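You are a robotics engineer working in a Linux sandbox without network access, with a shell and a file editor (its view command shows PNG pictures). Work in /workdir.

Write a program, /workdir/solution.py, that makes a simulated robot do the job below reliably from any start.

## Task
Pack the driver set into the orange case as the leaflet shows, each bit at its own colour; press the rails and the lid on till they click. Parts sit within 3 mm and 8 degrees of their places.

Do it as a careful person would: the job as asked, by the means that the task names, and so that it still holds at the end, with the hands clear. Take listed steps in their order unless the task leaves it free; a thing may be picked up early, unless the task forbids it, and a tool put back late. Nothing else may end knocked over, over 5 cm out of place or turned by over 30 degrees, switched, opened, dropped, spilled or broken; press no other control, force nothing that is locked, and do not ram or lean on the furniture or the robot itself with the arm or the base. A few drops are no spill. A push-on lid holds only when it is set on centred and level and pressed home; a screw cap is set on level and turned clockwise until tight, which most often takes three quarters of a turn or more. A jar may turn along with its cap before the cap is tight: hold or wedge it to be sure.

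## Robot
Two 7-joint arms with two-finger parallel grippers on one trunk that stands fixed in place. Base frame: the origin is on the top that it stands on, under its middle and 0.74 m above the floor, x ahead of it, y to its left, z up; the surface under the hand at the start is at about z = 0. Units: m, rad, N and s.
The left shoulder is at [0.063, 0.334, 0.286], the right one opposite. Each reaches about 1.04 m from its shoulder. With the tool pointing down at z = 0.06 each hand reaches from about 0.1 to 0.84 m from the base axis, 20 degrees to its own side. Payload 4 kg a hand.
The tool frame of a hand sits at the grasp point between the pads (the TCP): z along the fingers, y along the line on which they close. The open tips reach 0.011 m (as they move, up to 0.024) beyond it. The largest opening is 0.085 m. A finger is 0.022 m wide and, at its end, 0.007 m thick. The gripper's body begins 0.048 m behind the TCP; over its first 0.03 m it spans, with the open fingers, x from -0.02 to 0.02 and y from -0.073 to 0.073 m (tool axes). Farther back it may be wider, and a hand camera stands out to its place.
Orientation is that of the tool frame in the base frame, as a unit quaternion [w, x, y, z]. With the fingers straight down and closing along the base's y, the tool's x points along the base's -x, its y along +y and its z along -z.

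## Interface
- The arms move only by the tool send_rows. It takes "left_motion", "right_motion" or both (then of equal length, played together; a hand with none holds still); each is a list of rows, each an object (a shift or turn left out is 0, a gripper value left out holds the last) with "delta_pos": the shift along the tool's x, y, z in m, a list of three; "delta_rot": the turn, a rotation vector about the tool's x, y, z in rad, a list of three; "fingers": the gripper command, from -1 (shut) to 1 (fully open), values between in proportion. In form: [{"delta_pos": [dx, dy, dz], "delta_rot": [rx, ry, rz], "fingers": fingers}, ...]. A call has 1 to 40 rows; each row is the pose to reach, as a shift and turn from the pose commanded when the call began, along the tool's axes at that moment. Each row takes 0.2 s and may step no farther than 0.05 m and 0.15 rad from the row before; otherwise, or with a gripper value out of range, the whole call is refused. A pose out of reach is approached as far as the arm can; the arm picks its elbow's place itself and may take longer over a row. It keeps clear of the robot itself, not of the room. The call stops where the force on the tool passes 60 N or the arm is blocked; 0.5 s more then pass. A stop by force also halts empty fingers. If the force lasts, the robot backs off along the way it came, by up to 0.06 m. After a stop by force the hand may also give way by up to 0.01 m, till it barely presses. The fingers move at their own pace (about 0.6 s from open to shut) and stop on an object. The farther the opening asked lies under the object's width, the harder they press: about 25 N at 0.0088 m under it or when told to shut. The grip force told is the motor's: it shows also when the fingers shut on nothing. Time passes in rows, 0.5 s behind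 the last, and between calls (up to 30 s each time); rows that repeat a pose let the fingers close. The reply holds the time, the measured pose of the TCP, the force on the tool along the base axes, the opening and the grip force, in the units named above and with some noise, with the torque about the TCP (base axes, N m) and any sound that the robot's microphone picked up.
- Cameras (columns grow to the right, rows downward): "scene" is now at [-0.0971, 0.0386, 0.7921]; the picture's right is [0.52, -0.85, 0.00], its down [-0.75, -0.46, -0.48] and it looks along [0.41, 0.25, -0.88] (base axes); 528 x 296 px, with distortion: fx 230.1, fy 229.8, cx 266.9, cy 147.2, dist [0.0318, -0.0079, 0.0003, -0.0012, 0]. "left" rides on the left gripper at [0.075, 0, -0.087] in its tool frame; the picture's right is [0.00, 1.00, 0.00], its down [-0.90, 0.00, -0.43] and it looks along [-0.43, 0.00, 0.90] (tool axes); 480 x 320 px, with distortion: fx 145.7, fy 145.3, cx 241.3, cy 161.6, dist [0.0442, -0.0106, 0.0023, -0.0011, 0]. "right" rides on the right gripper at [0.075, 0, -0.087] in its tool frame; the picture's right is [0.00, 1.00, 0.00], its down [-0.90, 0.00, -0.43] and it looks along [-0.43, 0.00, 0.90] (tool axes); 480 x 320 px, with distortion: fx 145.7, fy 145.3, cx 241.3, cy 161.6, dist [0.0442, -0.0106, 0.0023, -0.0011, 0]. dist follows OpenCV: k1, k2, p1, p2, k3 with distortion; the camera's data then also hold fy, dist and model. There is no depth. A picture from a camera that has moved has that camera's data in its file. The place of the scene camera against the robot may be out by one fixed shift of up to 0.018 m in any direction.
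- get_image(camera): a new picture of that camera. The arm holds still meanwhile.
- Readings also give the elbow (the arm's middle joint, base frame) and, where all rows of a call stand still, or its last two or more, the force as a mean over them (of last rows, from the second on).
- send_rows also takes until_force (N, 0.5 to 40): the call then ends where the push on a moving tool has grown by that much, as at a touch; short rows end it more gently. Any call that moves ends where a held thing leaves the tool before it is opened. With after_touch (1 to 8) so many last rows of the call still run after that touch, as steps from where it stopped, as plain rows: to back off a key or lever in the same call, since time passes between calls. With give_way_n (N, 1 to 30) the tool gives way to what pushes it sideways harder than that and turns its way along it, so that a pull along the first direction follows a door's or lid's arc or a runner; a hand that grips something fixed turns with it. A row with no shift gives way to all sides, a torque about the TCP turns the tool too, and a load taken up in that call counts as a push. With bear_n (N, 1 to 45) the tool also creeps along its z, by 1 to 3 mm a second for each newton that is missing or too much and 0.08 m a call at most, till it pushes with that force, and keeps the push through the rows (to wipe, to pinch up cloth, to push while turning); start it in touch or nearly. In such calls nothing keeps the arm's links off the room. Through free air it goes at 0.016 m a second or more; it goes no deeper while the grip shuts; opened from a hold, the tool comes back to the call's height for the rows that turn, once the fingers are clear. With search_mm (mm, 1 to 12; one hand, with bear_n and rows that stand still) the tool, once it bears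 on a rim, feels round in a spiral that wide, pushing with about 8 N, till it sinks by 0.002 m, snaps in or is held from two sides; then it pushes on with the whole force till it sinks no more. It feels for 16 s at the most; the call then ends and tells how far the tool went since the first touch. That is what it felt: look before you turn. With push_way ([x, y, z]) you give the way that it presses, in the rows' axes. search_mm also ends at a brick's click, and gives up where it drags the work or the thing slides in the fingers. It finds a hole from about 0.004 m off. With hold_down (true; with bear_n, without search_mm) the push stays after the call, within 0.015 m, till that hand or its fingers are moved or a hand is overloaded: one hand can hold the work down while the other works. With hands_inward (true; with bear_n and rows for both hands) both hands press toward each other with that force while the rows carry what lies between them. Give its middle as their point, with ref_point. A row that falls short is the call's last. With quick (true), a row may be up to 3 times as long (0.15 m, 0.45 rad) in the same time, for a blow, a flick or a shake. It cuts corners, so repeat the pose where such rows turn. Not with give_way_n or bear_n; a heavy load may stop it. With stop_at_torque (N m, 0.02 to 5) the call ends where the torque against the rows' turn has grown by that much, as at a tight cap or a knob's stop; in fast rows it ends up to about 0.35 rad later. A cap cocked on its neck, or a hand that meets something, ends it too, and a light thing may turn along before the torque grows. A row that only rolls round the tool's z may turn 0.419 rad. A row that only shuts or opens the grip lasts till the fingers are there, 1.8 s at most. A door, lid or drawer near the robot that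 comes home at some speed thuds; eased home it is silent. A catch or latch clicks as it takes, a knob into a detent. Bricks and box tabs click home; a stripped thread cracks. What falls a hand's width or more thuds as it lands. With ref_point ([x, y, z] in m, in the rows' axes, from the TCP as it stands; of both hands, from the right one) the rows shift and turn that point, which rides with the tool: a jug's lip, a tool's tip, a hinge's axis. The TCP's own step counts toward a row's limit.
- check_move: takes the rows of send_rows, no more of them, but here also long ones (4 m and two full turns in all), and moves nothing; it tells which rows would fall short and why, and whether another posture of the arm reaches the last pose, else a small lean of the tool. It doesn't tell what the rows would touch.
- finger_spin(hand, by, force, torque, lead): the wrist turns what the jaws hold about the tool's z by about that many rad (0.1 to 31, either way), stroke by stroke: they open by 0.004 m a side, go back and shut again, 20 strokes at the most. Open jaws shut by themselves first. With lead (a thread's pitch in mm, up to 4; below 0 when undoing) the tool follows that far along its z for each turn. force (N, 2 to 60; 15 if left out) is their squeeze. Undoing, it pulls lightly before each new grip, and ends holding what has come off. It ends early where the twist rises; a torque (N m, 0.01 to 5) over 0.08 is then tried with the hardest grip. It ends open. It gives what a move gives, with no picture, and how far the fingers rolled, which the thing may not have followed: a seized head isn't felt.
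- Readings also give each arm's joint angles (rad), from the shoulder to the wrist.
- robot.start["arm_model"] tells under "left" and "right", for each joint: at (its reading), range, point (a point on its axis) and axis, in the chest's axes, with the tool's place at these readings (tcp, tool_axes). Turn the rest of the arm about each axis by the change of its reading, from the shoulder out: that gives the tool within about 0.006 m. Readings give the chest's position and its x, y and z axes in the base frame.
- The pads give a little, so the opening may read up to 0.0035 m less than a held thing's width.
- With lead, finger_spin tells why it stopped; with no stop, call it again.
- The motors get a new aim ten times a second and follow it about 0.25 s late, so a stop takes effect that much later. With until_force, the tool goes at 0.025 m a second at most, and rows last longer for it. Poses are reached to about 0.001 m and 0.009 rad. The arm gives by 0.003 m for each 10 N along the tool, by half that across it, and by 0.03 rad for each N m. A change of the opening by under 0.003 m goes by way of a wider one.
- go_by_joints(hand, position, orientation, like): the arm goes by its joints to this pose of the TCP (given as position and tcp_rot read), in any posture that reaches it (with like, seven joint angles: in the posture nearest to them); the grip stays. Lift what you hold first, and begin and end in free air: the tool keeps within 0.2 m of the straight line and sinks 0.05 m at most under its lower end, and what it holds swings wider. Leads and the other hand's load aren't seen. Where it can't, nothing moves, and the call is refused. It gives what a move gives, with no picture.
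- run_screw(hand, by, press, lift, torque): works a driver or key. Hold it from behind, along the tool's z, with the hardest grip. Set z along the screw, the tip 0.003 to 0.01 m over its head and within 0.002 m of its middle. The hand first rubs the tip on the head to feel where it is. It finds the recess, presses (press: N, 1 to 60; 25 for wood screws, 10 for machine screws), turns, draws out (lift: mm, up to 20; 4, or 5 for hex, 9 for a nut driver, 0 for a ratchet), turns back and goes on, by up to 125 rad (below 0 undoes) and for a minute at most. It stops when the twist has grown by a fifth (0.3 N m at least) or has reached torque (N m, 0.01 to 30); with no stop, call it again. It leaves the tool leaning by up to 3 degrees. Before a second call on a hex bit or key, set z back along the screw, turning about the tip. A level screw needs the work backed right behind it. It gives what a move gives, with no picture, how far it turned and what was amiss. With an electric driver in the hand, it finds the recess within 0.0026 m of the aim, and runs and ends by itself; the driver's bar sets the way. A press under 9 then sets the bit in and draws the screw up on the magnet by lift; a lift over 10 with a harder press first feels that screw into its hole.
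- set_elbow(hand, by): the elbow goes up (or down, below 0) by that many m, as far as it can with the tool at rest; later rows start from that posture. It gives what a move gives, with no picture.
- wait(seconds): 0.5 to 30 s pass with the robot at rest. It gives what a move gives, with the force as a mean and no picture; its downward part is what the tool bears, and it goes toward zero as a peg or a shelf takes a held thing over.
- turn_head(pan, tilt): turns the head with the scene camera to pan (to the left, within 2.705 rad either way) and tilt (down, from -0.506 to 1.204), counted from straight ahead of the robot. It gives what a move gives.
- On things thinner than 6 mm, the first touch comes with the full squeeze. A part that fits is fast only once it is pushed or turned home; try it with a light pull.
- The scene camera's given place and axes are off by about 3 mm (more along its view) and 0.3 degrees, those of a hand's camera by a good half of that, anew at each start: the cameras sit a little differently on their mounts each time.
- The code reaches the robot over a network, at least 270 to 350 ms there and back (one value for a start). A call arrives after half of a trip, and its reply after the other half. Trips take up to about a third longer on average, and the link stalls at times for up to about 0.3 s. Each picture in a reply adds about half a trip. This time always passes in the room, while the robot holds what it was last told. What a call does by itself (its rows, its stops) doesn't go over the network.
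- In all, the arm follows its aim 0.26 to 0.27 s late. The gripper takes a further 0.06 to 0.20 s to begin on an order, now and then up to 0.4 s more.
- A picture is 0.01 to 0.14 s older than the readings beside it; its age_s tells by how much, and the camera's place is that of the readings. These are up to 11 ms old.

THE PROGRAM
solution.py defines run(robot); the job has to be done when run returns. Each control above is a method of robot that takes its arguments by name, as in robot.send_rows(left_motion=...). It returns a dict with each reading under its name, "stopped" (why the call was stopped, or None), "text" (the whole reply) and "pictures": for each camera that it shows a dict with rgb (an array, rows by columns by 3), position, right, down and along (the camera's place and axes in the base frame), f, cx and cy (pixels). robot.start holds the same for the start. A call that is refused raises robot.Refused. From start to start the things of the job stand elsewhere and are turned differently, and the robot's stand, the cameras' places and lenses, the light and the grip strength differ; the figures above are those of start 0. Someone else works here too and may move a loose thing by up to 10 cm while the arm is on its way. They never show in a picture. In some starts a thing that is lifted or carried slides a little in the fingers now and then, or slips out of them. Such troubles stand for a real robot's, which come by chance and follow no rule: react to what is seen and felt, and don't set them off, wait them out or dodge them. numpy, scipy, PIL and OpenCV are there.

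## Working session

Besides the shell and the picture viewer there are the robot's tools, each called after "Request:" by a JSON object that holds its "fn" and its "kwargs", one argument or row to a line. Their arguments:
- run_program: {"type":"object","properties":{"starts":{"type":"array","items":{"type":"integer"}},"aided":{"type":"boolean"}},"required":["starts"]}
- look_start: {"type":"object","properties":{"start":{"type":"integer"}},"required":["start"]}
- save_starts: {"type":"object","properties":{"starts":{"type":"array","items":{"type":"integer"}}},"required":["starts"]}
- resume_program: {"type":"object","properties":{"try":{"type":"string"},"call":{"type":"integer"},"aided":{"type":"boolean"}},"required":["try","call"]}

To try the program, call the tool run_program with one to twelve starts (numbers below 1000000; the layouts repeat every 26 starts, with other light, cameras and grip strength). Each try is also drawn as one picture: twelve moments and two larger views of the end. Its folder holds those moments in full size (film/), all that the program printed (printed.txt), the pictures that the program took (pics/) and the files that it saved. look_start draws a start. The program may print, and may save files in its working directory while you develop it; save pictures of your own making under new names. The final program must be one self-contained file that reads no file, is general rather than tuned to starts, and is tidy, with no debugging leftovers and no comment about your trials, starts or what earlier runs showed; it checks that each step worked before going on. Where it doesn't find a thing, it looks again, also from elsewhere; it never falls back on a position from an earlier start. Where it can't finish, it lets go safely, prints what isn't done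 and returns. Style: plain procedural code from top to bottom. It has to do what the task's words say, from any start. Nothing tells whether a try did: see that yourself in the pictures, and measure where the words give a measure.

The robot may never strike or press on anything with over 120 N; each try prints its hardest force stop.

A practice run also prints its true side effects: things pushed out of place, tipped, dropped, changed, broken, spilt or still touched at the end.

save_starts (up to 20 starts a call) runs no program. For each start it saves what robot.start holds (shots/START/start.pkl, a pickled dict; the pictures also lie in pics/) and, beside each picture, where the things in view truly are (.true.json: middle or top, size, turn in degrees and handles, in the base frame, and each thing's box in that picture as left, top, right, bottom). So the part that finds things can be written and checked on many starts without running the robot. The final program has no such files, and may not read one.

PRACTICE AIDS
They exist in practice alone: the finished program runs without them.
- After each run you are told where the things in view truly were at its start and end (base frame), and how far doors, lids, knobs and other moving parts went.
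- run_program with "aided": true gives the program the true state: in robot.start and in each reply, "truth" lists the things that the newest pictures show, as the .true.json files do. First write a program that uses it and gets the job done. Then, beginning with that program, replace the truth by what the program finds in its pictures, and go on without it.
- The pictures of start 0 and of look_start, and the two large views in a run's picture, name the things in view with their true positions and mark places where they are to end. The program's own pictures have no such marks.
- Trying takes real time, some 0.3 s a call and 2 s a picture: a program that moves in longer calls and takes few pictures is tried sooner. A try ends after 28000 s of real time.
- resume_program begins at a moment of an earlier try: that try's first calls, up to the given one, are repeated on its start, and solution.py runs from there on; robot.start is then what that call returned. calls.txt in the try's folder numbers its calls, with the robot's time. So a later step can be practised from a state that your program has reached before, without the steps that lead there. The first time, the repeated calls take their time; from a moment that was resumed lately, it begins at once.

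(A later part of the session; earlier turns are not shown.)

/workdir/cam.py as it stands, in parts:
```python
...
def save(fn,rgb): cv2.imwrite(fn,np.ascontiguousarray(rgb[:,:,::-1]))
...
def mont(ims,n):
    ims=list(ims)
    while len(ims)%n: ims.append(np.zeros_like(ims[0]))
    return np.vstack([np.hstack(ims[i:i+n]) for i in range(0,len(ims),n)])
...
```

View /workdir/tmp/a.png

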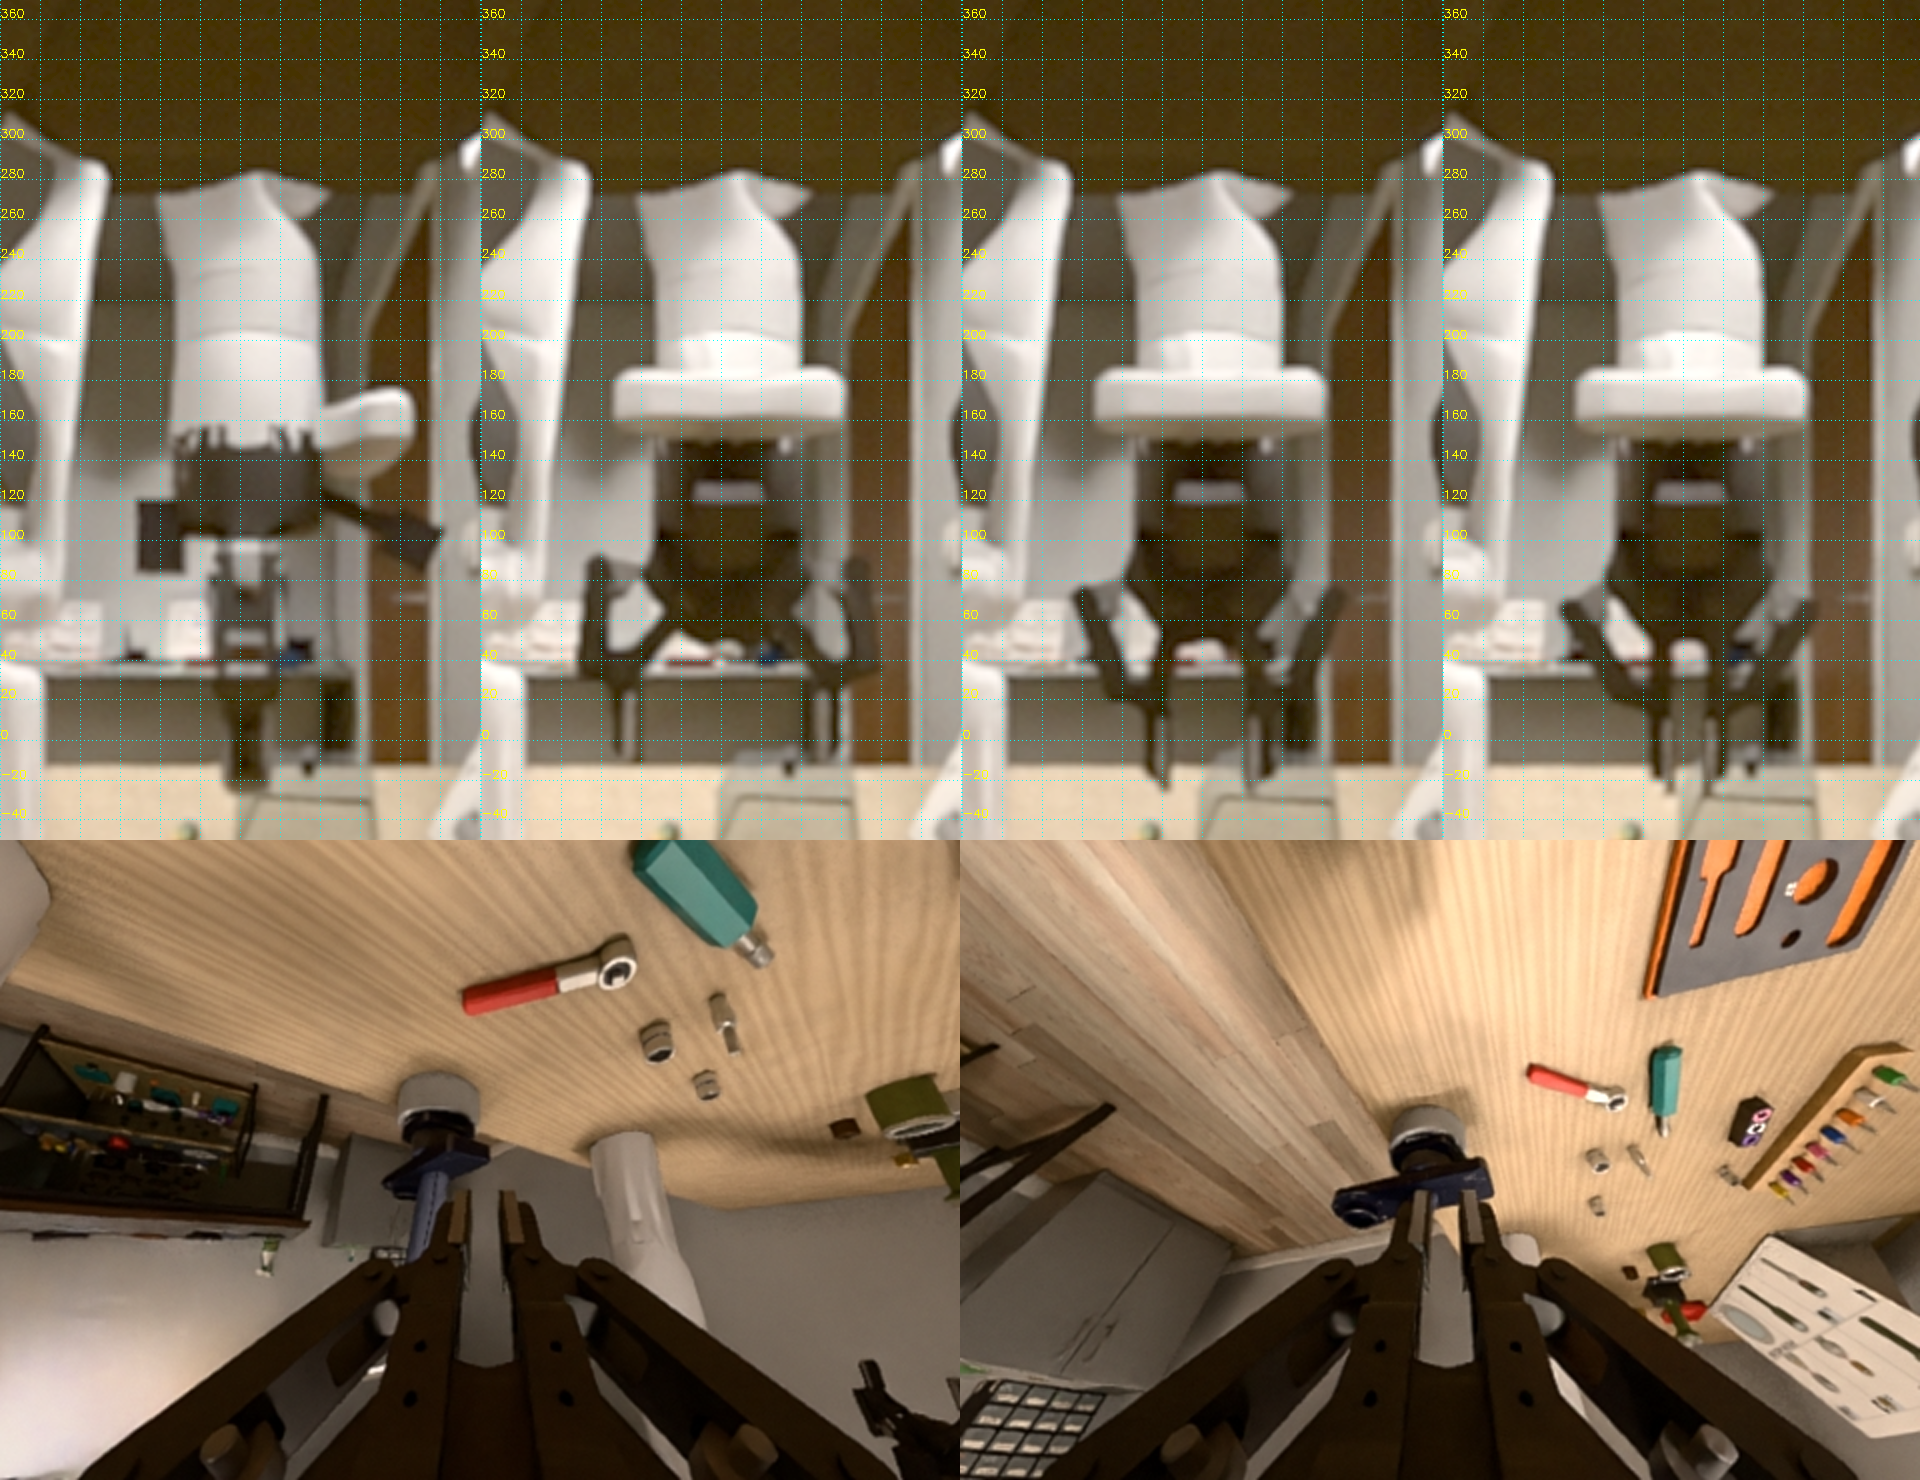

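```bash
cd /workdir && ls && cat cam.py && cat t1.py && cat lib1.py lib2.py
```

```text
cam.py
exp3.py
lib0.py
lib1.py
lib2.py
pics
runs
shots
solution.py
start0
sum9.py
t1.py
tmp
up.py
import numpy as np, cv2
def KD(p):
    return np.array([[p['f'],0,p['cx']],[0,p.get('fy',p['f']),p['cy']],[0,0,1.]]), np.array(p.get('dist',[0]*5),float)
def RC(p): return np.array([p['right'],p['down'],p['along']],float), np.array(p['position'],float)
def rays(p,uv):
    K,D=KD(p); R,C=RC(p)
    n=cv2.undistortPointsIter(np.array(uv,float).reshape(-1,1,2),K,D,None,None,(3,30,1e-8)).reshape(-1,2)
    return np.c_[n,np.ones(len(n))]@R
def onz(p,uv,z):
    d=rays(p,uv); C=RC(p)[1]
    return C+d*((z-C[2])/d[:,2])[:,None]
def proj(p,X):
    K,D=KD(p); R,C=RC(p)
    q=(np.array(X,float)-C)@R.T
    x=q[...,0]/q[...,2]; y=q[...,1]/q[...,2]; r=x*x+y*y
    k=1+D[0]*r+D[1]*r*r+D[4]*r**3
    xd=x*k+2*D[2]*x*y+D[3]*(r+2*x*x); yd=y*k+D[2]*(r+2*y*y)+2*D[3]*x*y
    uv=np.stack([K[0,0]*xd+K[0,2],K[1,1]*yd+K[1,2]],-1)
    uv[(q[...,2]<=0.005)|(r>4.6)]=-1000
    return uv
def tri(ps,uvs):
    A=np.zeros((3,3));b=np.zeros(3)
    for p,uv in zip(ps,uvs):
        d=rays(p,[uv])[0]; d/=np.linalg.norm(d); M=np.eye(3)-np.outer(d,d); A+=M; b+=M@RC(p)[1]
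    return np.linalg.solve(A,b)
import json,glob
def load(fn):
    p=json.load(open(fn.replace('.png','.json'))); p['rgb']=cv2.imread(fn)[:,:,::-1].copy(); p['fn']=fn; return p
def warp(p,X,interp=cv2.INTER_CUBIC):
    uv=proj(p,X).astype(np.float32)
    return cv2.remap(p['rgb'],uv[...,0],uv[...,1],interp)
def save(fn,rgb): cv2.imwrite(fn,np.ascontiguousarray(rgb[:,:,::-1]))
def grid(c,yaw,z,hx,hy,res):
    xs=np.arange(-hx,hx+res/2,res); ys=np.arange(hy,-hy-res/2,-res)
    X,Y=np.meshgrid(xs,ys); cs,sn=np.cos(yaw),np.sin(yaw)
    return np.stack([c[0]+cs*X-sn*Y,c[1]+sn*X+cs*Y,np.full_like(X,z)],-1)
def ticks(im,hx,hy,res,st=0.01):
    im=im.copy(); ov=im.copy()
    for x in np.arange(-np.floor(hx/st)*st,hx+1e-9,st):
        u=int(round((x+hx)/res)); cv2.line(ov,(u,0),(u,im.shape[0]),(0,255,255),1); cv2.putText(im,'%d'%round(x*1000),(u-8,12),0,0.38,(255,255,255),1);cv2.putText(ov,'%d'%round(x*1000),(u-8,12),0,0.38,(255,255,255),1)
    for y in np.arange(-np.floor(hy/st)*st,hy+1e-9,st):
        v=int(round((hy-y)/res)); cv2.line(ov,(0,v),(im.shape[1],v),(0,255,255),1); cv2.putText(im,'%d'%round(y*1000),(0,v-2),0,0.38,(255,255,255),1);cv2.putText(ov,'%d'%round(y*1000),(0,v-2),0,0.38,(255,255,255),1)
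    return cv2.addWeighted(im,0.75,ov,0.25,0)
def side(p,c,hx=0.015,z0=-0.005,z1=0.065,res=0.0001):
    d=np.array(c[:2])-p['position'][:2]; d/=np.linalg.norm(d); t=np.array([d[1],-d[0]])
    U,Z=np.meshgrid(np.arange(-hx,hx+res/2,res),np.arange(z1,z0-res/2,-res))
    im=warp(p,np.stack([c[0]+U*t[0],c[1]+U*t[1],Z],-1)).copy()
    for z in np.arange(0,z1,0.01):
        v=int((z1-z)/res); cv2.line(im,(0,v),(40,v),(0,255,255),1); cv2.putText(im,'%d'%round(z*1000),(0,v-2),0,0.4,(255,255,255),1)
    return im
import pickle
def log(run):
    out=[]
    for tag,st,r in pickle.load(open(f'runs/{run}/out.pkl','rb')):
        h=list(r['pictures'])[0]; p=r['pictures'][h]; p['tag']=tag; p['st']=st; p['hand']=h; p['truth']={t['name']:t for t in r.get('truth',[])}; out.append(p)
    return out
def mont(ims,n):
    ims=list(ims)
    while len(ims)%n: ims.append(np.zeros_like(ims[0]))
    return np.vstack([np.hstack(ims[i:i+n]) for i in range(0,len(ims),n)])
def crop(p,box,s): return cv2.resize(p['rgb'][box[1]:box[3],box[0]:box[2]],None,fx=s,fy=s,interpolation=cv2.INTER_CUBIC)
from cam import *
def prep(p):
    im=p['rgb'].astype(np.float32)+2; H,W=im.shape[:2]
    a=np.log(im[...,0]/im[...,1]); b=np.log(im[...,2]/im[...,1])
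    ok=(im[...,1]>60)&(im[...,0]<250)&(a-b>0.15)&(a<0.4)
    h,ea,eb=np.histogram2d(a[ok],b[ok],bins=50,range=[[-0.1,0.4],[-0.6,0]])
    i,j=np.unravel_index(cv2.GaussianBlur(h,(0,0),2).argmax(),h.shape)
    w=ok&(abs(a-ea[i]-0.005)<0.04)&(abs(b-eb[j]-0.006)<0.08)
    wood=np.median(im[w],0); p['n']=im*(np.float32([160,135,100])/wood); return wood
if __name__=='__main__':
  ims=[]
  for run,idx in (('007_start9',(3,9)),('007_start4',(8,9)),('007_start0',(3,11))):
    L=[p for p in log(run) if p['tag']=='survey']
    for i in idx:
        p=L[i]; print(prep(p)); n=p['n'][:200]
        g=n[...,2]-0.625*n[...,0]
        ims+= [np.clip(n,0,255).astype(np.uint8),np.repeat(np.clip(100+g*4,0,255).astype(np.uint8)[...,None],3,2)]
  save('tmp/a.png',mont(ims,4))
import numpy as np, cv2, pickle, time
from scipy.spatial.transform import Rotation as Rot
S={'r':{},'log':[]}
BASE={'left':np.array([0.06,0.33]),'right':np.array([0.06,-0.33])}
def note(r):
    S['r'].update(r); return r
def pose(h):
    r=S['r']; q=r[h+'_tcp_rot']
    return np.array(r[h+'_position']), Rot.from_quat([q[1],q[2],q[3],q[0]]).as_matrix()
def down(yaw=0,pitch=0):
    return Rot.from_euler('z',yaw).as_matrix()@Rot.from_euler('y',-pitch).as_matrix()@np.diag([-1.,1,-1])
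def wrap(a): return (a+np.pi)%(2*np.pi)-np.pi
def yp(R): return np.arctan2(-R[0,1],R[1,1]), np.arcsin(-R[2,0])
def send(robot,h,poses,g=None,**kw):
    for i in range(0,len(poses),40):
        p0,R0=pose(h)
        rows=[{'delta_pos':list(R0.T@(p-p0)),'delta_rot':list(Rot.from_matrix(R0.T@R).as_rotvec())} for p,R in poses[i:i+40]]
        if g is not None:
            for r in rows: r['fingers']=g
        r=note(robot.send_rows(**{h+'_motion':rows},**kw))
        if r['stopped']: print('STOP',r['stopped']); break
    return r
def go(robot,h,p,yaw,pitch=0,g=None,step=0.04,**kw):
    p=np.array(p,float); p0,R0=pose(h); y0,t0=yp(R0)
    az=lambda p: np.arctan2(*(p[:2]-BASE[h])[::-1])
    q7=S['r'][h+'_joint angles'][6]*(1 if h=='left' else -1)
    d=wrap(yaw-y0); q=q7-(d-(az(p)-az(p0)))
    if abs(q)>np.pi: d+=2*np.pi*np.sign(q)
    n=int(max(1,np.ceil(np.linalg.norm(p-p0)/step),np.ceil(np.hypot(d,pitch-t0)/0.135)))
    P=[(p0+(p-p0)*s,down(y0+d*s,t0+(pitch-t0)*s)) for s in np.arange(1,n+1)/n]
    for i in range(0,n,20): r=send(robot,h,P[i:i+20],g,**kw)
    return r
def snap(robot,h,tag=''):
    r=robot.get_image(camera=h); S['log'].append((tag,{k:v for k,v in S['r'].items() if k not in('pictures','truth','text')},r)); return r
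def show(h,t=''):
    r=S['r']; print(t,r['clock'],r[h+'_position'],r[h+'_tcp_rot'],r[h+'_joint angles'],r[h+'_ft_force'],r[h+'_gripper_width'])
def fk(h,q):
    m=S['model'][h]; R=np.eye(3); t=S['chest'].copy(); pts=[]; ax=[]
    for a,p,d in zip(m['axis'],m['point'],np.array(q)-m['at']):
        a=np.array(a)/np.linalg.norm(a); pts.append(R@p+t); ax.append(R@a)
        Rk=cv2.Rodrigues(a*d)[0]; t=t+R@(p-Rk@p); R=R@Rk
    return R@m['tcp']+t,R@np.array(m['tool_axes']).T,np.array(pts),np.array(ax)
def ik(h,p,R):
    sg=1 if h=='left' else -1
    w=p-0.3095*R[:,2]-np.r_[BASE[h],0.286]; d=np.linalg.norm(w); az=np.arctan2(w[1],w[0])
    q4=np.arccos(np.clip((d*d-0.4208**2-0.3143**2)/(2*0.4208*0.3143),-1,1))
    q2=np.arctan2(np.hypot(*w[:2]),w[2])-np.arctan2(0.3143*np.sin(q4),0.4208+0.3143*np.cos(q4))
    M=Rot.from_euler('ZY',[az,q2+q4]).as_matrix().T@R@np.diag([-1.,-1,1])
    a,b,c=Rot.from_matrix(M).as_euler('ZYZ')
    return np.array([-sg*az,q2,0,q4,sg*a,b,sg*c])
def quat(R):
    q=Rot.from_matrix(R).as_quat(); return [float(v) for v in (q[3],q[0],q[1],q[2])]
def gj(robot,h,p,R):
    p=np.array(p,float); q=ik(h,p,R)
    r=note(robot.go_by_joints(hand=h,position=list(p),orientation=quat(R),like=list(q))); S[h]=(p,R)
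    if r['stopped']: print('STOP',r['stopped'])
    return q
def rows(robot,h,poses,g=None,**kw):
    p0,R0=S[h]
    rs=[{'delta_pos':list(R0.T@(p-p0)),'delta_rot':list(Rot.from_matrix(R0.T@R).as_rotvec())} for p,R in poses]
    if g is not None:
        for r in rs: r['fingers']=g
    r=note(robot.send_rows(**{h+'_motion':rs},**kw)); S[h]=poses[-1]
    if r['stopped']: print('STOP',r['stopped']); S[h]=pose(h)
    return r
def err(h,tp=None):
    p,R=pose(h); p0,R0=tp or S[h]
    return np.r_[p-p0,Rot.from_matrix(R@R0.T).as_rotvec()]*1000
def init(robot):
    note(robot.start); S['model']=robot.start.get('arm_model'); S['chest']=np.array(robot.start['chest position'])
    np.set_printoptions(precision=3,suppress=True,linewidth=200)
    for h in BASE: S[h]=pose(h)
def run(robot):
    t=time.time()
    try: init(robot); main(robot)
    except Exception:
        import traceback,sys; traceback.print_exc(file=sys.stdout)
    finally:
        pickle.dump(S['log'],open('out.pkl','wb')); print('real',t,time.time()-t)
        print(' '*3000)
```

```bash
cd /workdir && cat exp3.py && ls runs && ls shots/0 shots/0/pics && cat shots/0/pics/*scene.true.json | head -80
```

```text
T={}
def see(robot,h,tag):
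    r=snap(robot,h,tag)
    for t in r['truth']: T[t['name']]=t
    return {t['name']:t for t in r['truth']}
def line(robot,h,p,R=None,g=None,step=0.02,hold=0,**kw):
    p0,R0=S[h]; p=np.array(p,float); R=R0 if R is None else R; w=Rot.from_matrix(R@R0.T).as_rotvec()
    n=int(max(1,np.ceil(np.linalg.norm(p-p0)/step),np.ceil(np.linalg.norm(w)/0.14)))
    p0_,R0_=S[h]
    P=[(p0+(p-p0)*s,Rot.from_rotvec(w*s).as_matrix()@R0) for s in list(np.arange(1,n+1)/n)+[1]*hold]
    rs=[{'delta_pos':list(R0.T@(a-p0)),'delta_rot':list(Rot.from_matrix(R0.T@b).as_rotvec())} for a,b in P]
    if g is not None:
        for r in rs: r['fingers']=float(np.clip(g/0.0425-1,-1,1))
    r=note(robot.send_rows(**{h+'_motion':rs},**kw)); S[h]=(p,R)
    if r['stopped'] or 'bear_n' in kw: S[h]=(pose(h)[0],R)
    extra(r); return r
def extra(r):
    for l in r['text'].split('\n'):
        if not l.startswith(('clock','left_','right_','chest','head','left joints','right joints')): print('    >',l[:260])
def st(h,t):
    r=S['r']; print('  ',t,r['clock'],r[h+'_position'],r[h+'_ft_force'],r[h+'_gripper_width'],r[h+'_grip_force'])
def inhand(h,t,tag):
    if not t: print('  ',tag,'not in truth'); return
    p,R=pose(h); print('  ',tag,(R.T@(t['centre']-p)*1000).round(1),'yaw',round(np.degrees(wrap(np.radians(t['yaw'])-yp(R)[0]))),'tilt',t['tilt'])
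PARTS=[('long bit rail',-0.0363,0.054,0,0.0115,0.020,0),('short bit rail',0.056,0.054,0,0.0115,0.020,0),('ratchet',0,-0.019,0,0.005,0.014,0),('teal bit driver',-0.0015,-0.052,0,0.007,0.025,-0.012),
('eight millimetre socket',-0.076,0.016,1,0.014,0.013,0),('ten millimetre socket',-0.05,0.016,1,0.014,0.015,0),('twelve millimetre socket',-0.022,0.016,1,0.014,0.017,0),('fourteen millimetre socket',0.008,0.016,1,0.014,0.02,0),('seventeen millimetre socket',0.041,0.016,1,0.014,0.023,0),('extension bar',0.074,0.016,1,0.016,0.013,0)]
PARTS+=[(c+' collar bit',x,0.054,2,0.022,0.012,0) for c,x in zip('red orange yellow green blue purple white pink'.split(),[-0.0763,-0.0563,-0.0363,-0.0163,0.0037,0.036,0.056,0.076])]
PARK={'left':([0.05,0.8,0.35],down(np.pi/2+1)),'right':([0.0,-0.8,0.35],down(-np.pi/2-1))}
def main(robot):
    for t in robot.start['truth']: T[t['name']]=t
    gj(robot,'right',*PARK['right']); note(robot.turn_head(pan=2.5,tilt=-0.4)); see(robot,'scene','x'); see(robot,'right','x')
    for p in ((0.3,0.55,0.22),(0.33,0.3,0.22),(0.35,0.05,0.22),(0.42,-0.1,0.22)): gj(robot,'left',p,down(-np.pi/2-0.3)); see(robot,'left','survey')
    cur='left'; done=[]
    for name,u,v,kind,tip,w,off in PARTS:
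        if name not in T or (kind==2 and ('long' if u<0.02 else 'short')+' bit rail' not in done): print('skip',name); continue
        c=T['orange driver case']; a=np.radians(c['yaw']); ex=np.array([np.cos(a),np.sin(a)]); ey=np.array([-ex[1],ex[0]])
        dst=np.array(c['centre'][:2])+ex*(u+off)+ey*v
        best=None
        t=T[name]; src=np.array(t['centre'][:2]); b=np.radians(t['yaw'])
        if np.hypot(*src)<0.17 or src[0]>0.6: print('skip',name); continue
        for h in BASE:
            if not all(0.27<np.linalg.norm(x-BASE[h])<0.7 for x in (src,dst)): continue
            for y0 in ([b,b+np.pi] if kind!=1 else np.arange(12)*np.pi/6):
                for y1 in ([a+y0-b] if kind==0 else [a,a+np.pi]):
                    q0=ik(h,np.r_[src,0.1],down(y0))[6]; q1=ik(h,np.r_[dst,0.1],down(y1))[6]
                    cost=abs(q0-q1)+10*(max(abs(q0),abs(q1))>2.8)+3*(h!=cur)+(5*abs(np.cos(y0)-1) if src[0]>0.46 and kind==1 else 0)
                    if best is None or cost<best[0]: best=(cost,h,y0,y1)
        if not best: print('skip',name); continue
        _,h,y0,y1=best; print(name,h)
        if h!=cur: gj(robot,cur,*PARK[cur]); see(robot,cur,'x'); cur=h
        gj(robot,h,np.r_[src+0.04*np.array([np.cos(y0),np.sin(y0)])*(src[0]<0.46),0.12],down(y0)); see(robot,h,'look:'+name)
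        for k in range(2):
            t=T[name]; b1=np.radians(t['yaw']); src=np.array(t['centre'][:2])+off*np.array([np.cos(b1),np.sin(b1)])
            if kind!=1: y0+=wrap(b1-b); b=b1
            line(robot,h,np.r_[src,0.12],down(y0),g=w+0.022)
            line(robot,h,np.r_[src,t['foot_top_z'][1]+0.04]); see(robot,h,'hover:'+name)
            if T[name]['centre']==t['centre']: break
            print('MOVED')
        line(robot,h,np.r_[src,tip+0.024],step=0.005,until_force=4); st(h,'down')
        line(robot,h,S[h][0],g=0); st(h,'shut')
        if S['r'][h+'_gripper_width']<0.004: line(robot,h,np.r_[src,0.12],g=0.04); continue
        inhand(h,see(robot,h,'grip:'+name).get(name),'grip')
        line(robot,h,np.r_[src,0.13]); 
        gj(robot,h,np.r_[dst,0.13],down(y1)); extra(S['r']); inhand(h,see(robot,h,'carry:'+name).get(name),'carry')
        z0=0.02+tip+0.024 if kind<2 else 0.032+tip-0.008+0.024
        line(robot,h,np.r_[dst,z0+0.008]); inhand(h,see(robot,h,'over:'+name).get(name),'over')
        if S['r'][h+'_gripper_width']<0.004: print('LOST',T[name]); line(robot,h,np.r_[dst,0.13],g=0.04); continue
        line(robot,h,np.r_[dst,z0-0.02],step=0.002,until_force=3); st(h,'touch depth %.1f'%((z0-pose(h)[0][2])*1000))
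        if z0-pose(h)[0][2]<0.003:
            line(robot,h,S[h][0],hold=2,bear_n=8,search_mm=3); st(h,'search depth %.1f'%((z0-pose(h)[0][2])*1000))
        if 'rail' in name:
            for f in (10,20,30):
                r=line(robot,h,S[h][0],hold=6,bear_n=f); st(h,'bear %d depth %.1f'%(f,(z0-pose(h)[0][2])*1000))
                if 'click' in r['text']: break
        line(robot,h,S[h][0],g=w+0.008); st(h,'open')
        line(robot,h,np.r_[S[h][0][:2],0.13]); t=see(robot,h,'after:'+name).get(name)
        if t:
            c=T['orange driver case']; d=np.array(t['centre'][:2])-c['centre'][:2]
            print('   RESULT %.1f %.1f'%(1000*(d@ex-u),1000*(d@ey-v)),t['foot_top_z'],t['yaw']-c['yaw'],t['tilt'],'case',c['centre'],c['yaw'])
        done.append(name)
004_start0
005_start0
006_start2
007_start0
007_start4
007_start9
008_start1
008_start5
009_start1
009_start12
009_start13
009_start15
009_start17
009_start18
009_start2
009_start6
010_start0
010_start1
shots/0:
pics
start.pkl

shots/0/pics:
000_left.json
000_left.png
000_left.true.json
000_right.json
000_right.png
000_right.true.json
000_scene.json
000_scene.png
000_scene.true.json
{"time_s": 0.0, "things": [{"name": "orange driver case", "centre": [0.382, 0.263, 0.01], "size": [0.196, 0.15, 0.02], "yaw": 84.0, "tilt": 0, "foot_top_z": [0.0, 0.02], "box": [253, 102, 313, 151]}, {"name": "red collar bit", "centre": [0.449, -0.074, 0.033], "size": [0.012, 0.012, 0.05], "yaw": -84.0, "tilt": 0, "foot_top_z": [0.008, 0.058], "box": [369, 145, 375, 151]}, {"name": "orange collar bit", "centre": [0.44, 0.003, 0.033], "size": [0.012, 0.012, 0.05], "yaw": -84.0, "tilt": 0, "foot_top_z": [0.008, 0.058]}, {"name": "yellow collar bit", "centre": [0.455, -0.126, 0.033], "size": [0.012, 0.012, 0.05], "yaw": -84.0, "tilt":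 0, "foot_top_z": [0.008, 0.058], "box": [383, 150, 389, 156]}, {"name": "green collar bit", "centre": [0.435, 0.055, 0.033], "size": [0.012, 0.012, 0.05], "yaw": -84.0, "tilt": 0, "foot_top_z": [0.008, 0.058]}, {"name": "blue collar bit", "centre": [0.443, -0.023, 0.033], "size": [0.012, 0.012, 0.05], "yaw": -84.0, "tilt": 0, "foot_top_z": [0.008, 0.058]}, {"name": "purple collar bit", "centre": [0.452, -0.1, 0.033], "size": [0.012, 0.012, 0.05], "yaw": -84.0, "tilt": 0, "foot_top_z": [0.008, 0.058], "box": [375, 147, 382, 154]}, {"name": "white collar bit", "centre": [0.438, 0.029, 0.033], "size": [0.012, 0.012, 0.05], "yaw": -84.0, "tilt": 0, "foot_top_z": [0.008, 0.058]}, {"name": "pink collar bit", "centre": [0.446, -0.049, 0.033], "size": [0.012, 0.012, 0.05], "yaw": -84.0, "tilt": 0, "foot_top_z": [0.008, 0.058], "box": [362, 142, 367, 148]}, {"name": "eight millimetre socket", "centre": [0.256, 0.101, 0.014], "size": [0.013, 0.013, 0.027], "yaw": 38.0, "tilt": 0, "foot_top_z": [0.0, 0.027]}, {"name": "ten millimetre socket", "centre": [0.263, 0.153, 0.014], "size": [0.015, 0.015, 0.027], "yaw": -159.0, "tilt": 0, "foot_top_z": [0.0, 0.027], "box": [290, 156, 295, 163]}, {"name": "twelve millimetre socket", "centre": [0.649, -0.03, 0.014], "size": [0.017, 0.017, 0.027], "yaw": -174.0, "tilt": 0, "foot_top_z": [0.0, 0.027], "box": [372, 106, 379, 113]}, {"name": "fourteen millimetre socket", "centre": [0.249, -0.194, 0.014], "size": [0.02, 0.02, 0.027], "yaw": -104.0, "tilt": 0, "foot_top_z": [0.0, 0.027], "box": [379, 209, 389, 217]}, {"name": "seventeen millimetre socket", "centre": [0.293, -0.102, 0.014], "size": [0.023, 0.023, 0.027], "yaw": -145.0, "tilt": 0, "foot_top_z": [0.0, 0.027], "box": [357, 183, 367, 192]}, {"name": "extension bar", "centre": [0.357,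 -0.028, 0.027], "size": [0.013, 0.013, 0.054], "yaw": -70.0, "tilt": 0, "foot_top_z": [0.0, 0.054], "box": [346, 158, 353, 166]}, {"name": "ratchet", "centre": [0.133, 0.009, 0.012], "size": [0.125, 0.025, 0.023], "yaw": -56.0, "tilt": 0, "foot_top_z": [0.0, 0.023], "box": [293, 207, 331, 216]}]}
```

```bash
cd /workdir && python3 -c "
from cam import *
ims=[]
for s in range(26):
    im=cv2.imread(f'shots/{s}/pics/000_scene.png')[:,:,::-1].copy(); im=im[20:280,130:480]; im=im.copy(); cv2.putText(im,str(s),(3,18),0,0.7,(255,255,0),2); ims.append(im)
save('tmp/a.png',mont(ims,6))
"; ls runs/009_start1; ls runs/007_start0
```

```text
calls.txt
film
film.png
out.pkl
pics
printed.txt
solution.py
calls.txt
film
film.png
out.pkl
pics
printed.txt
solution.py
```

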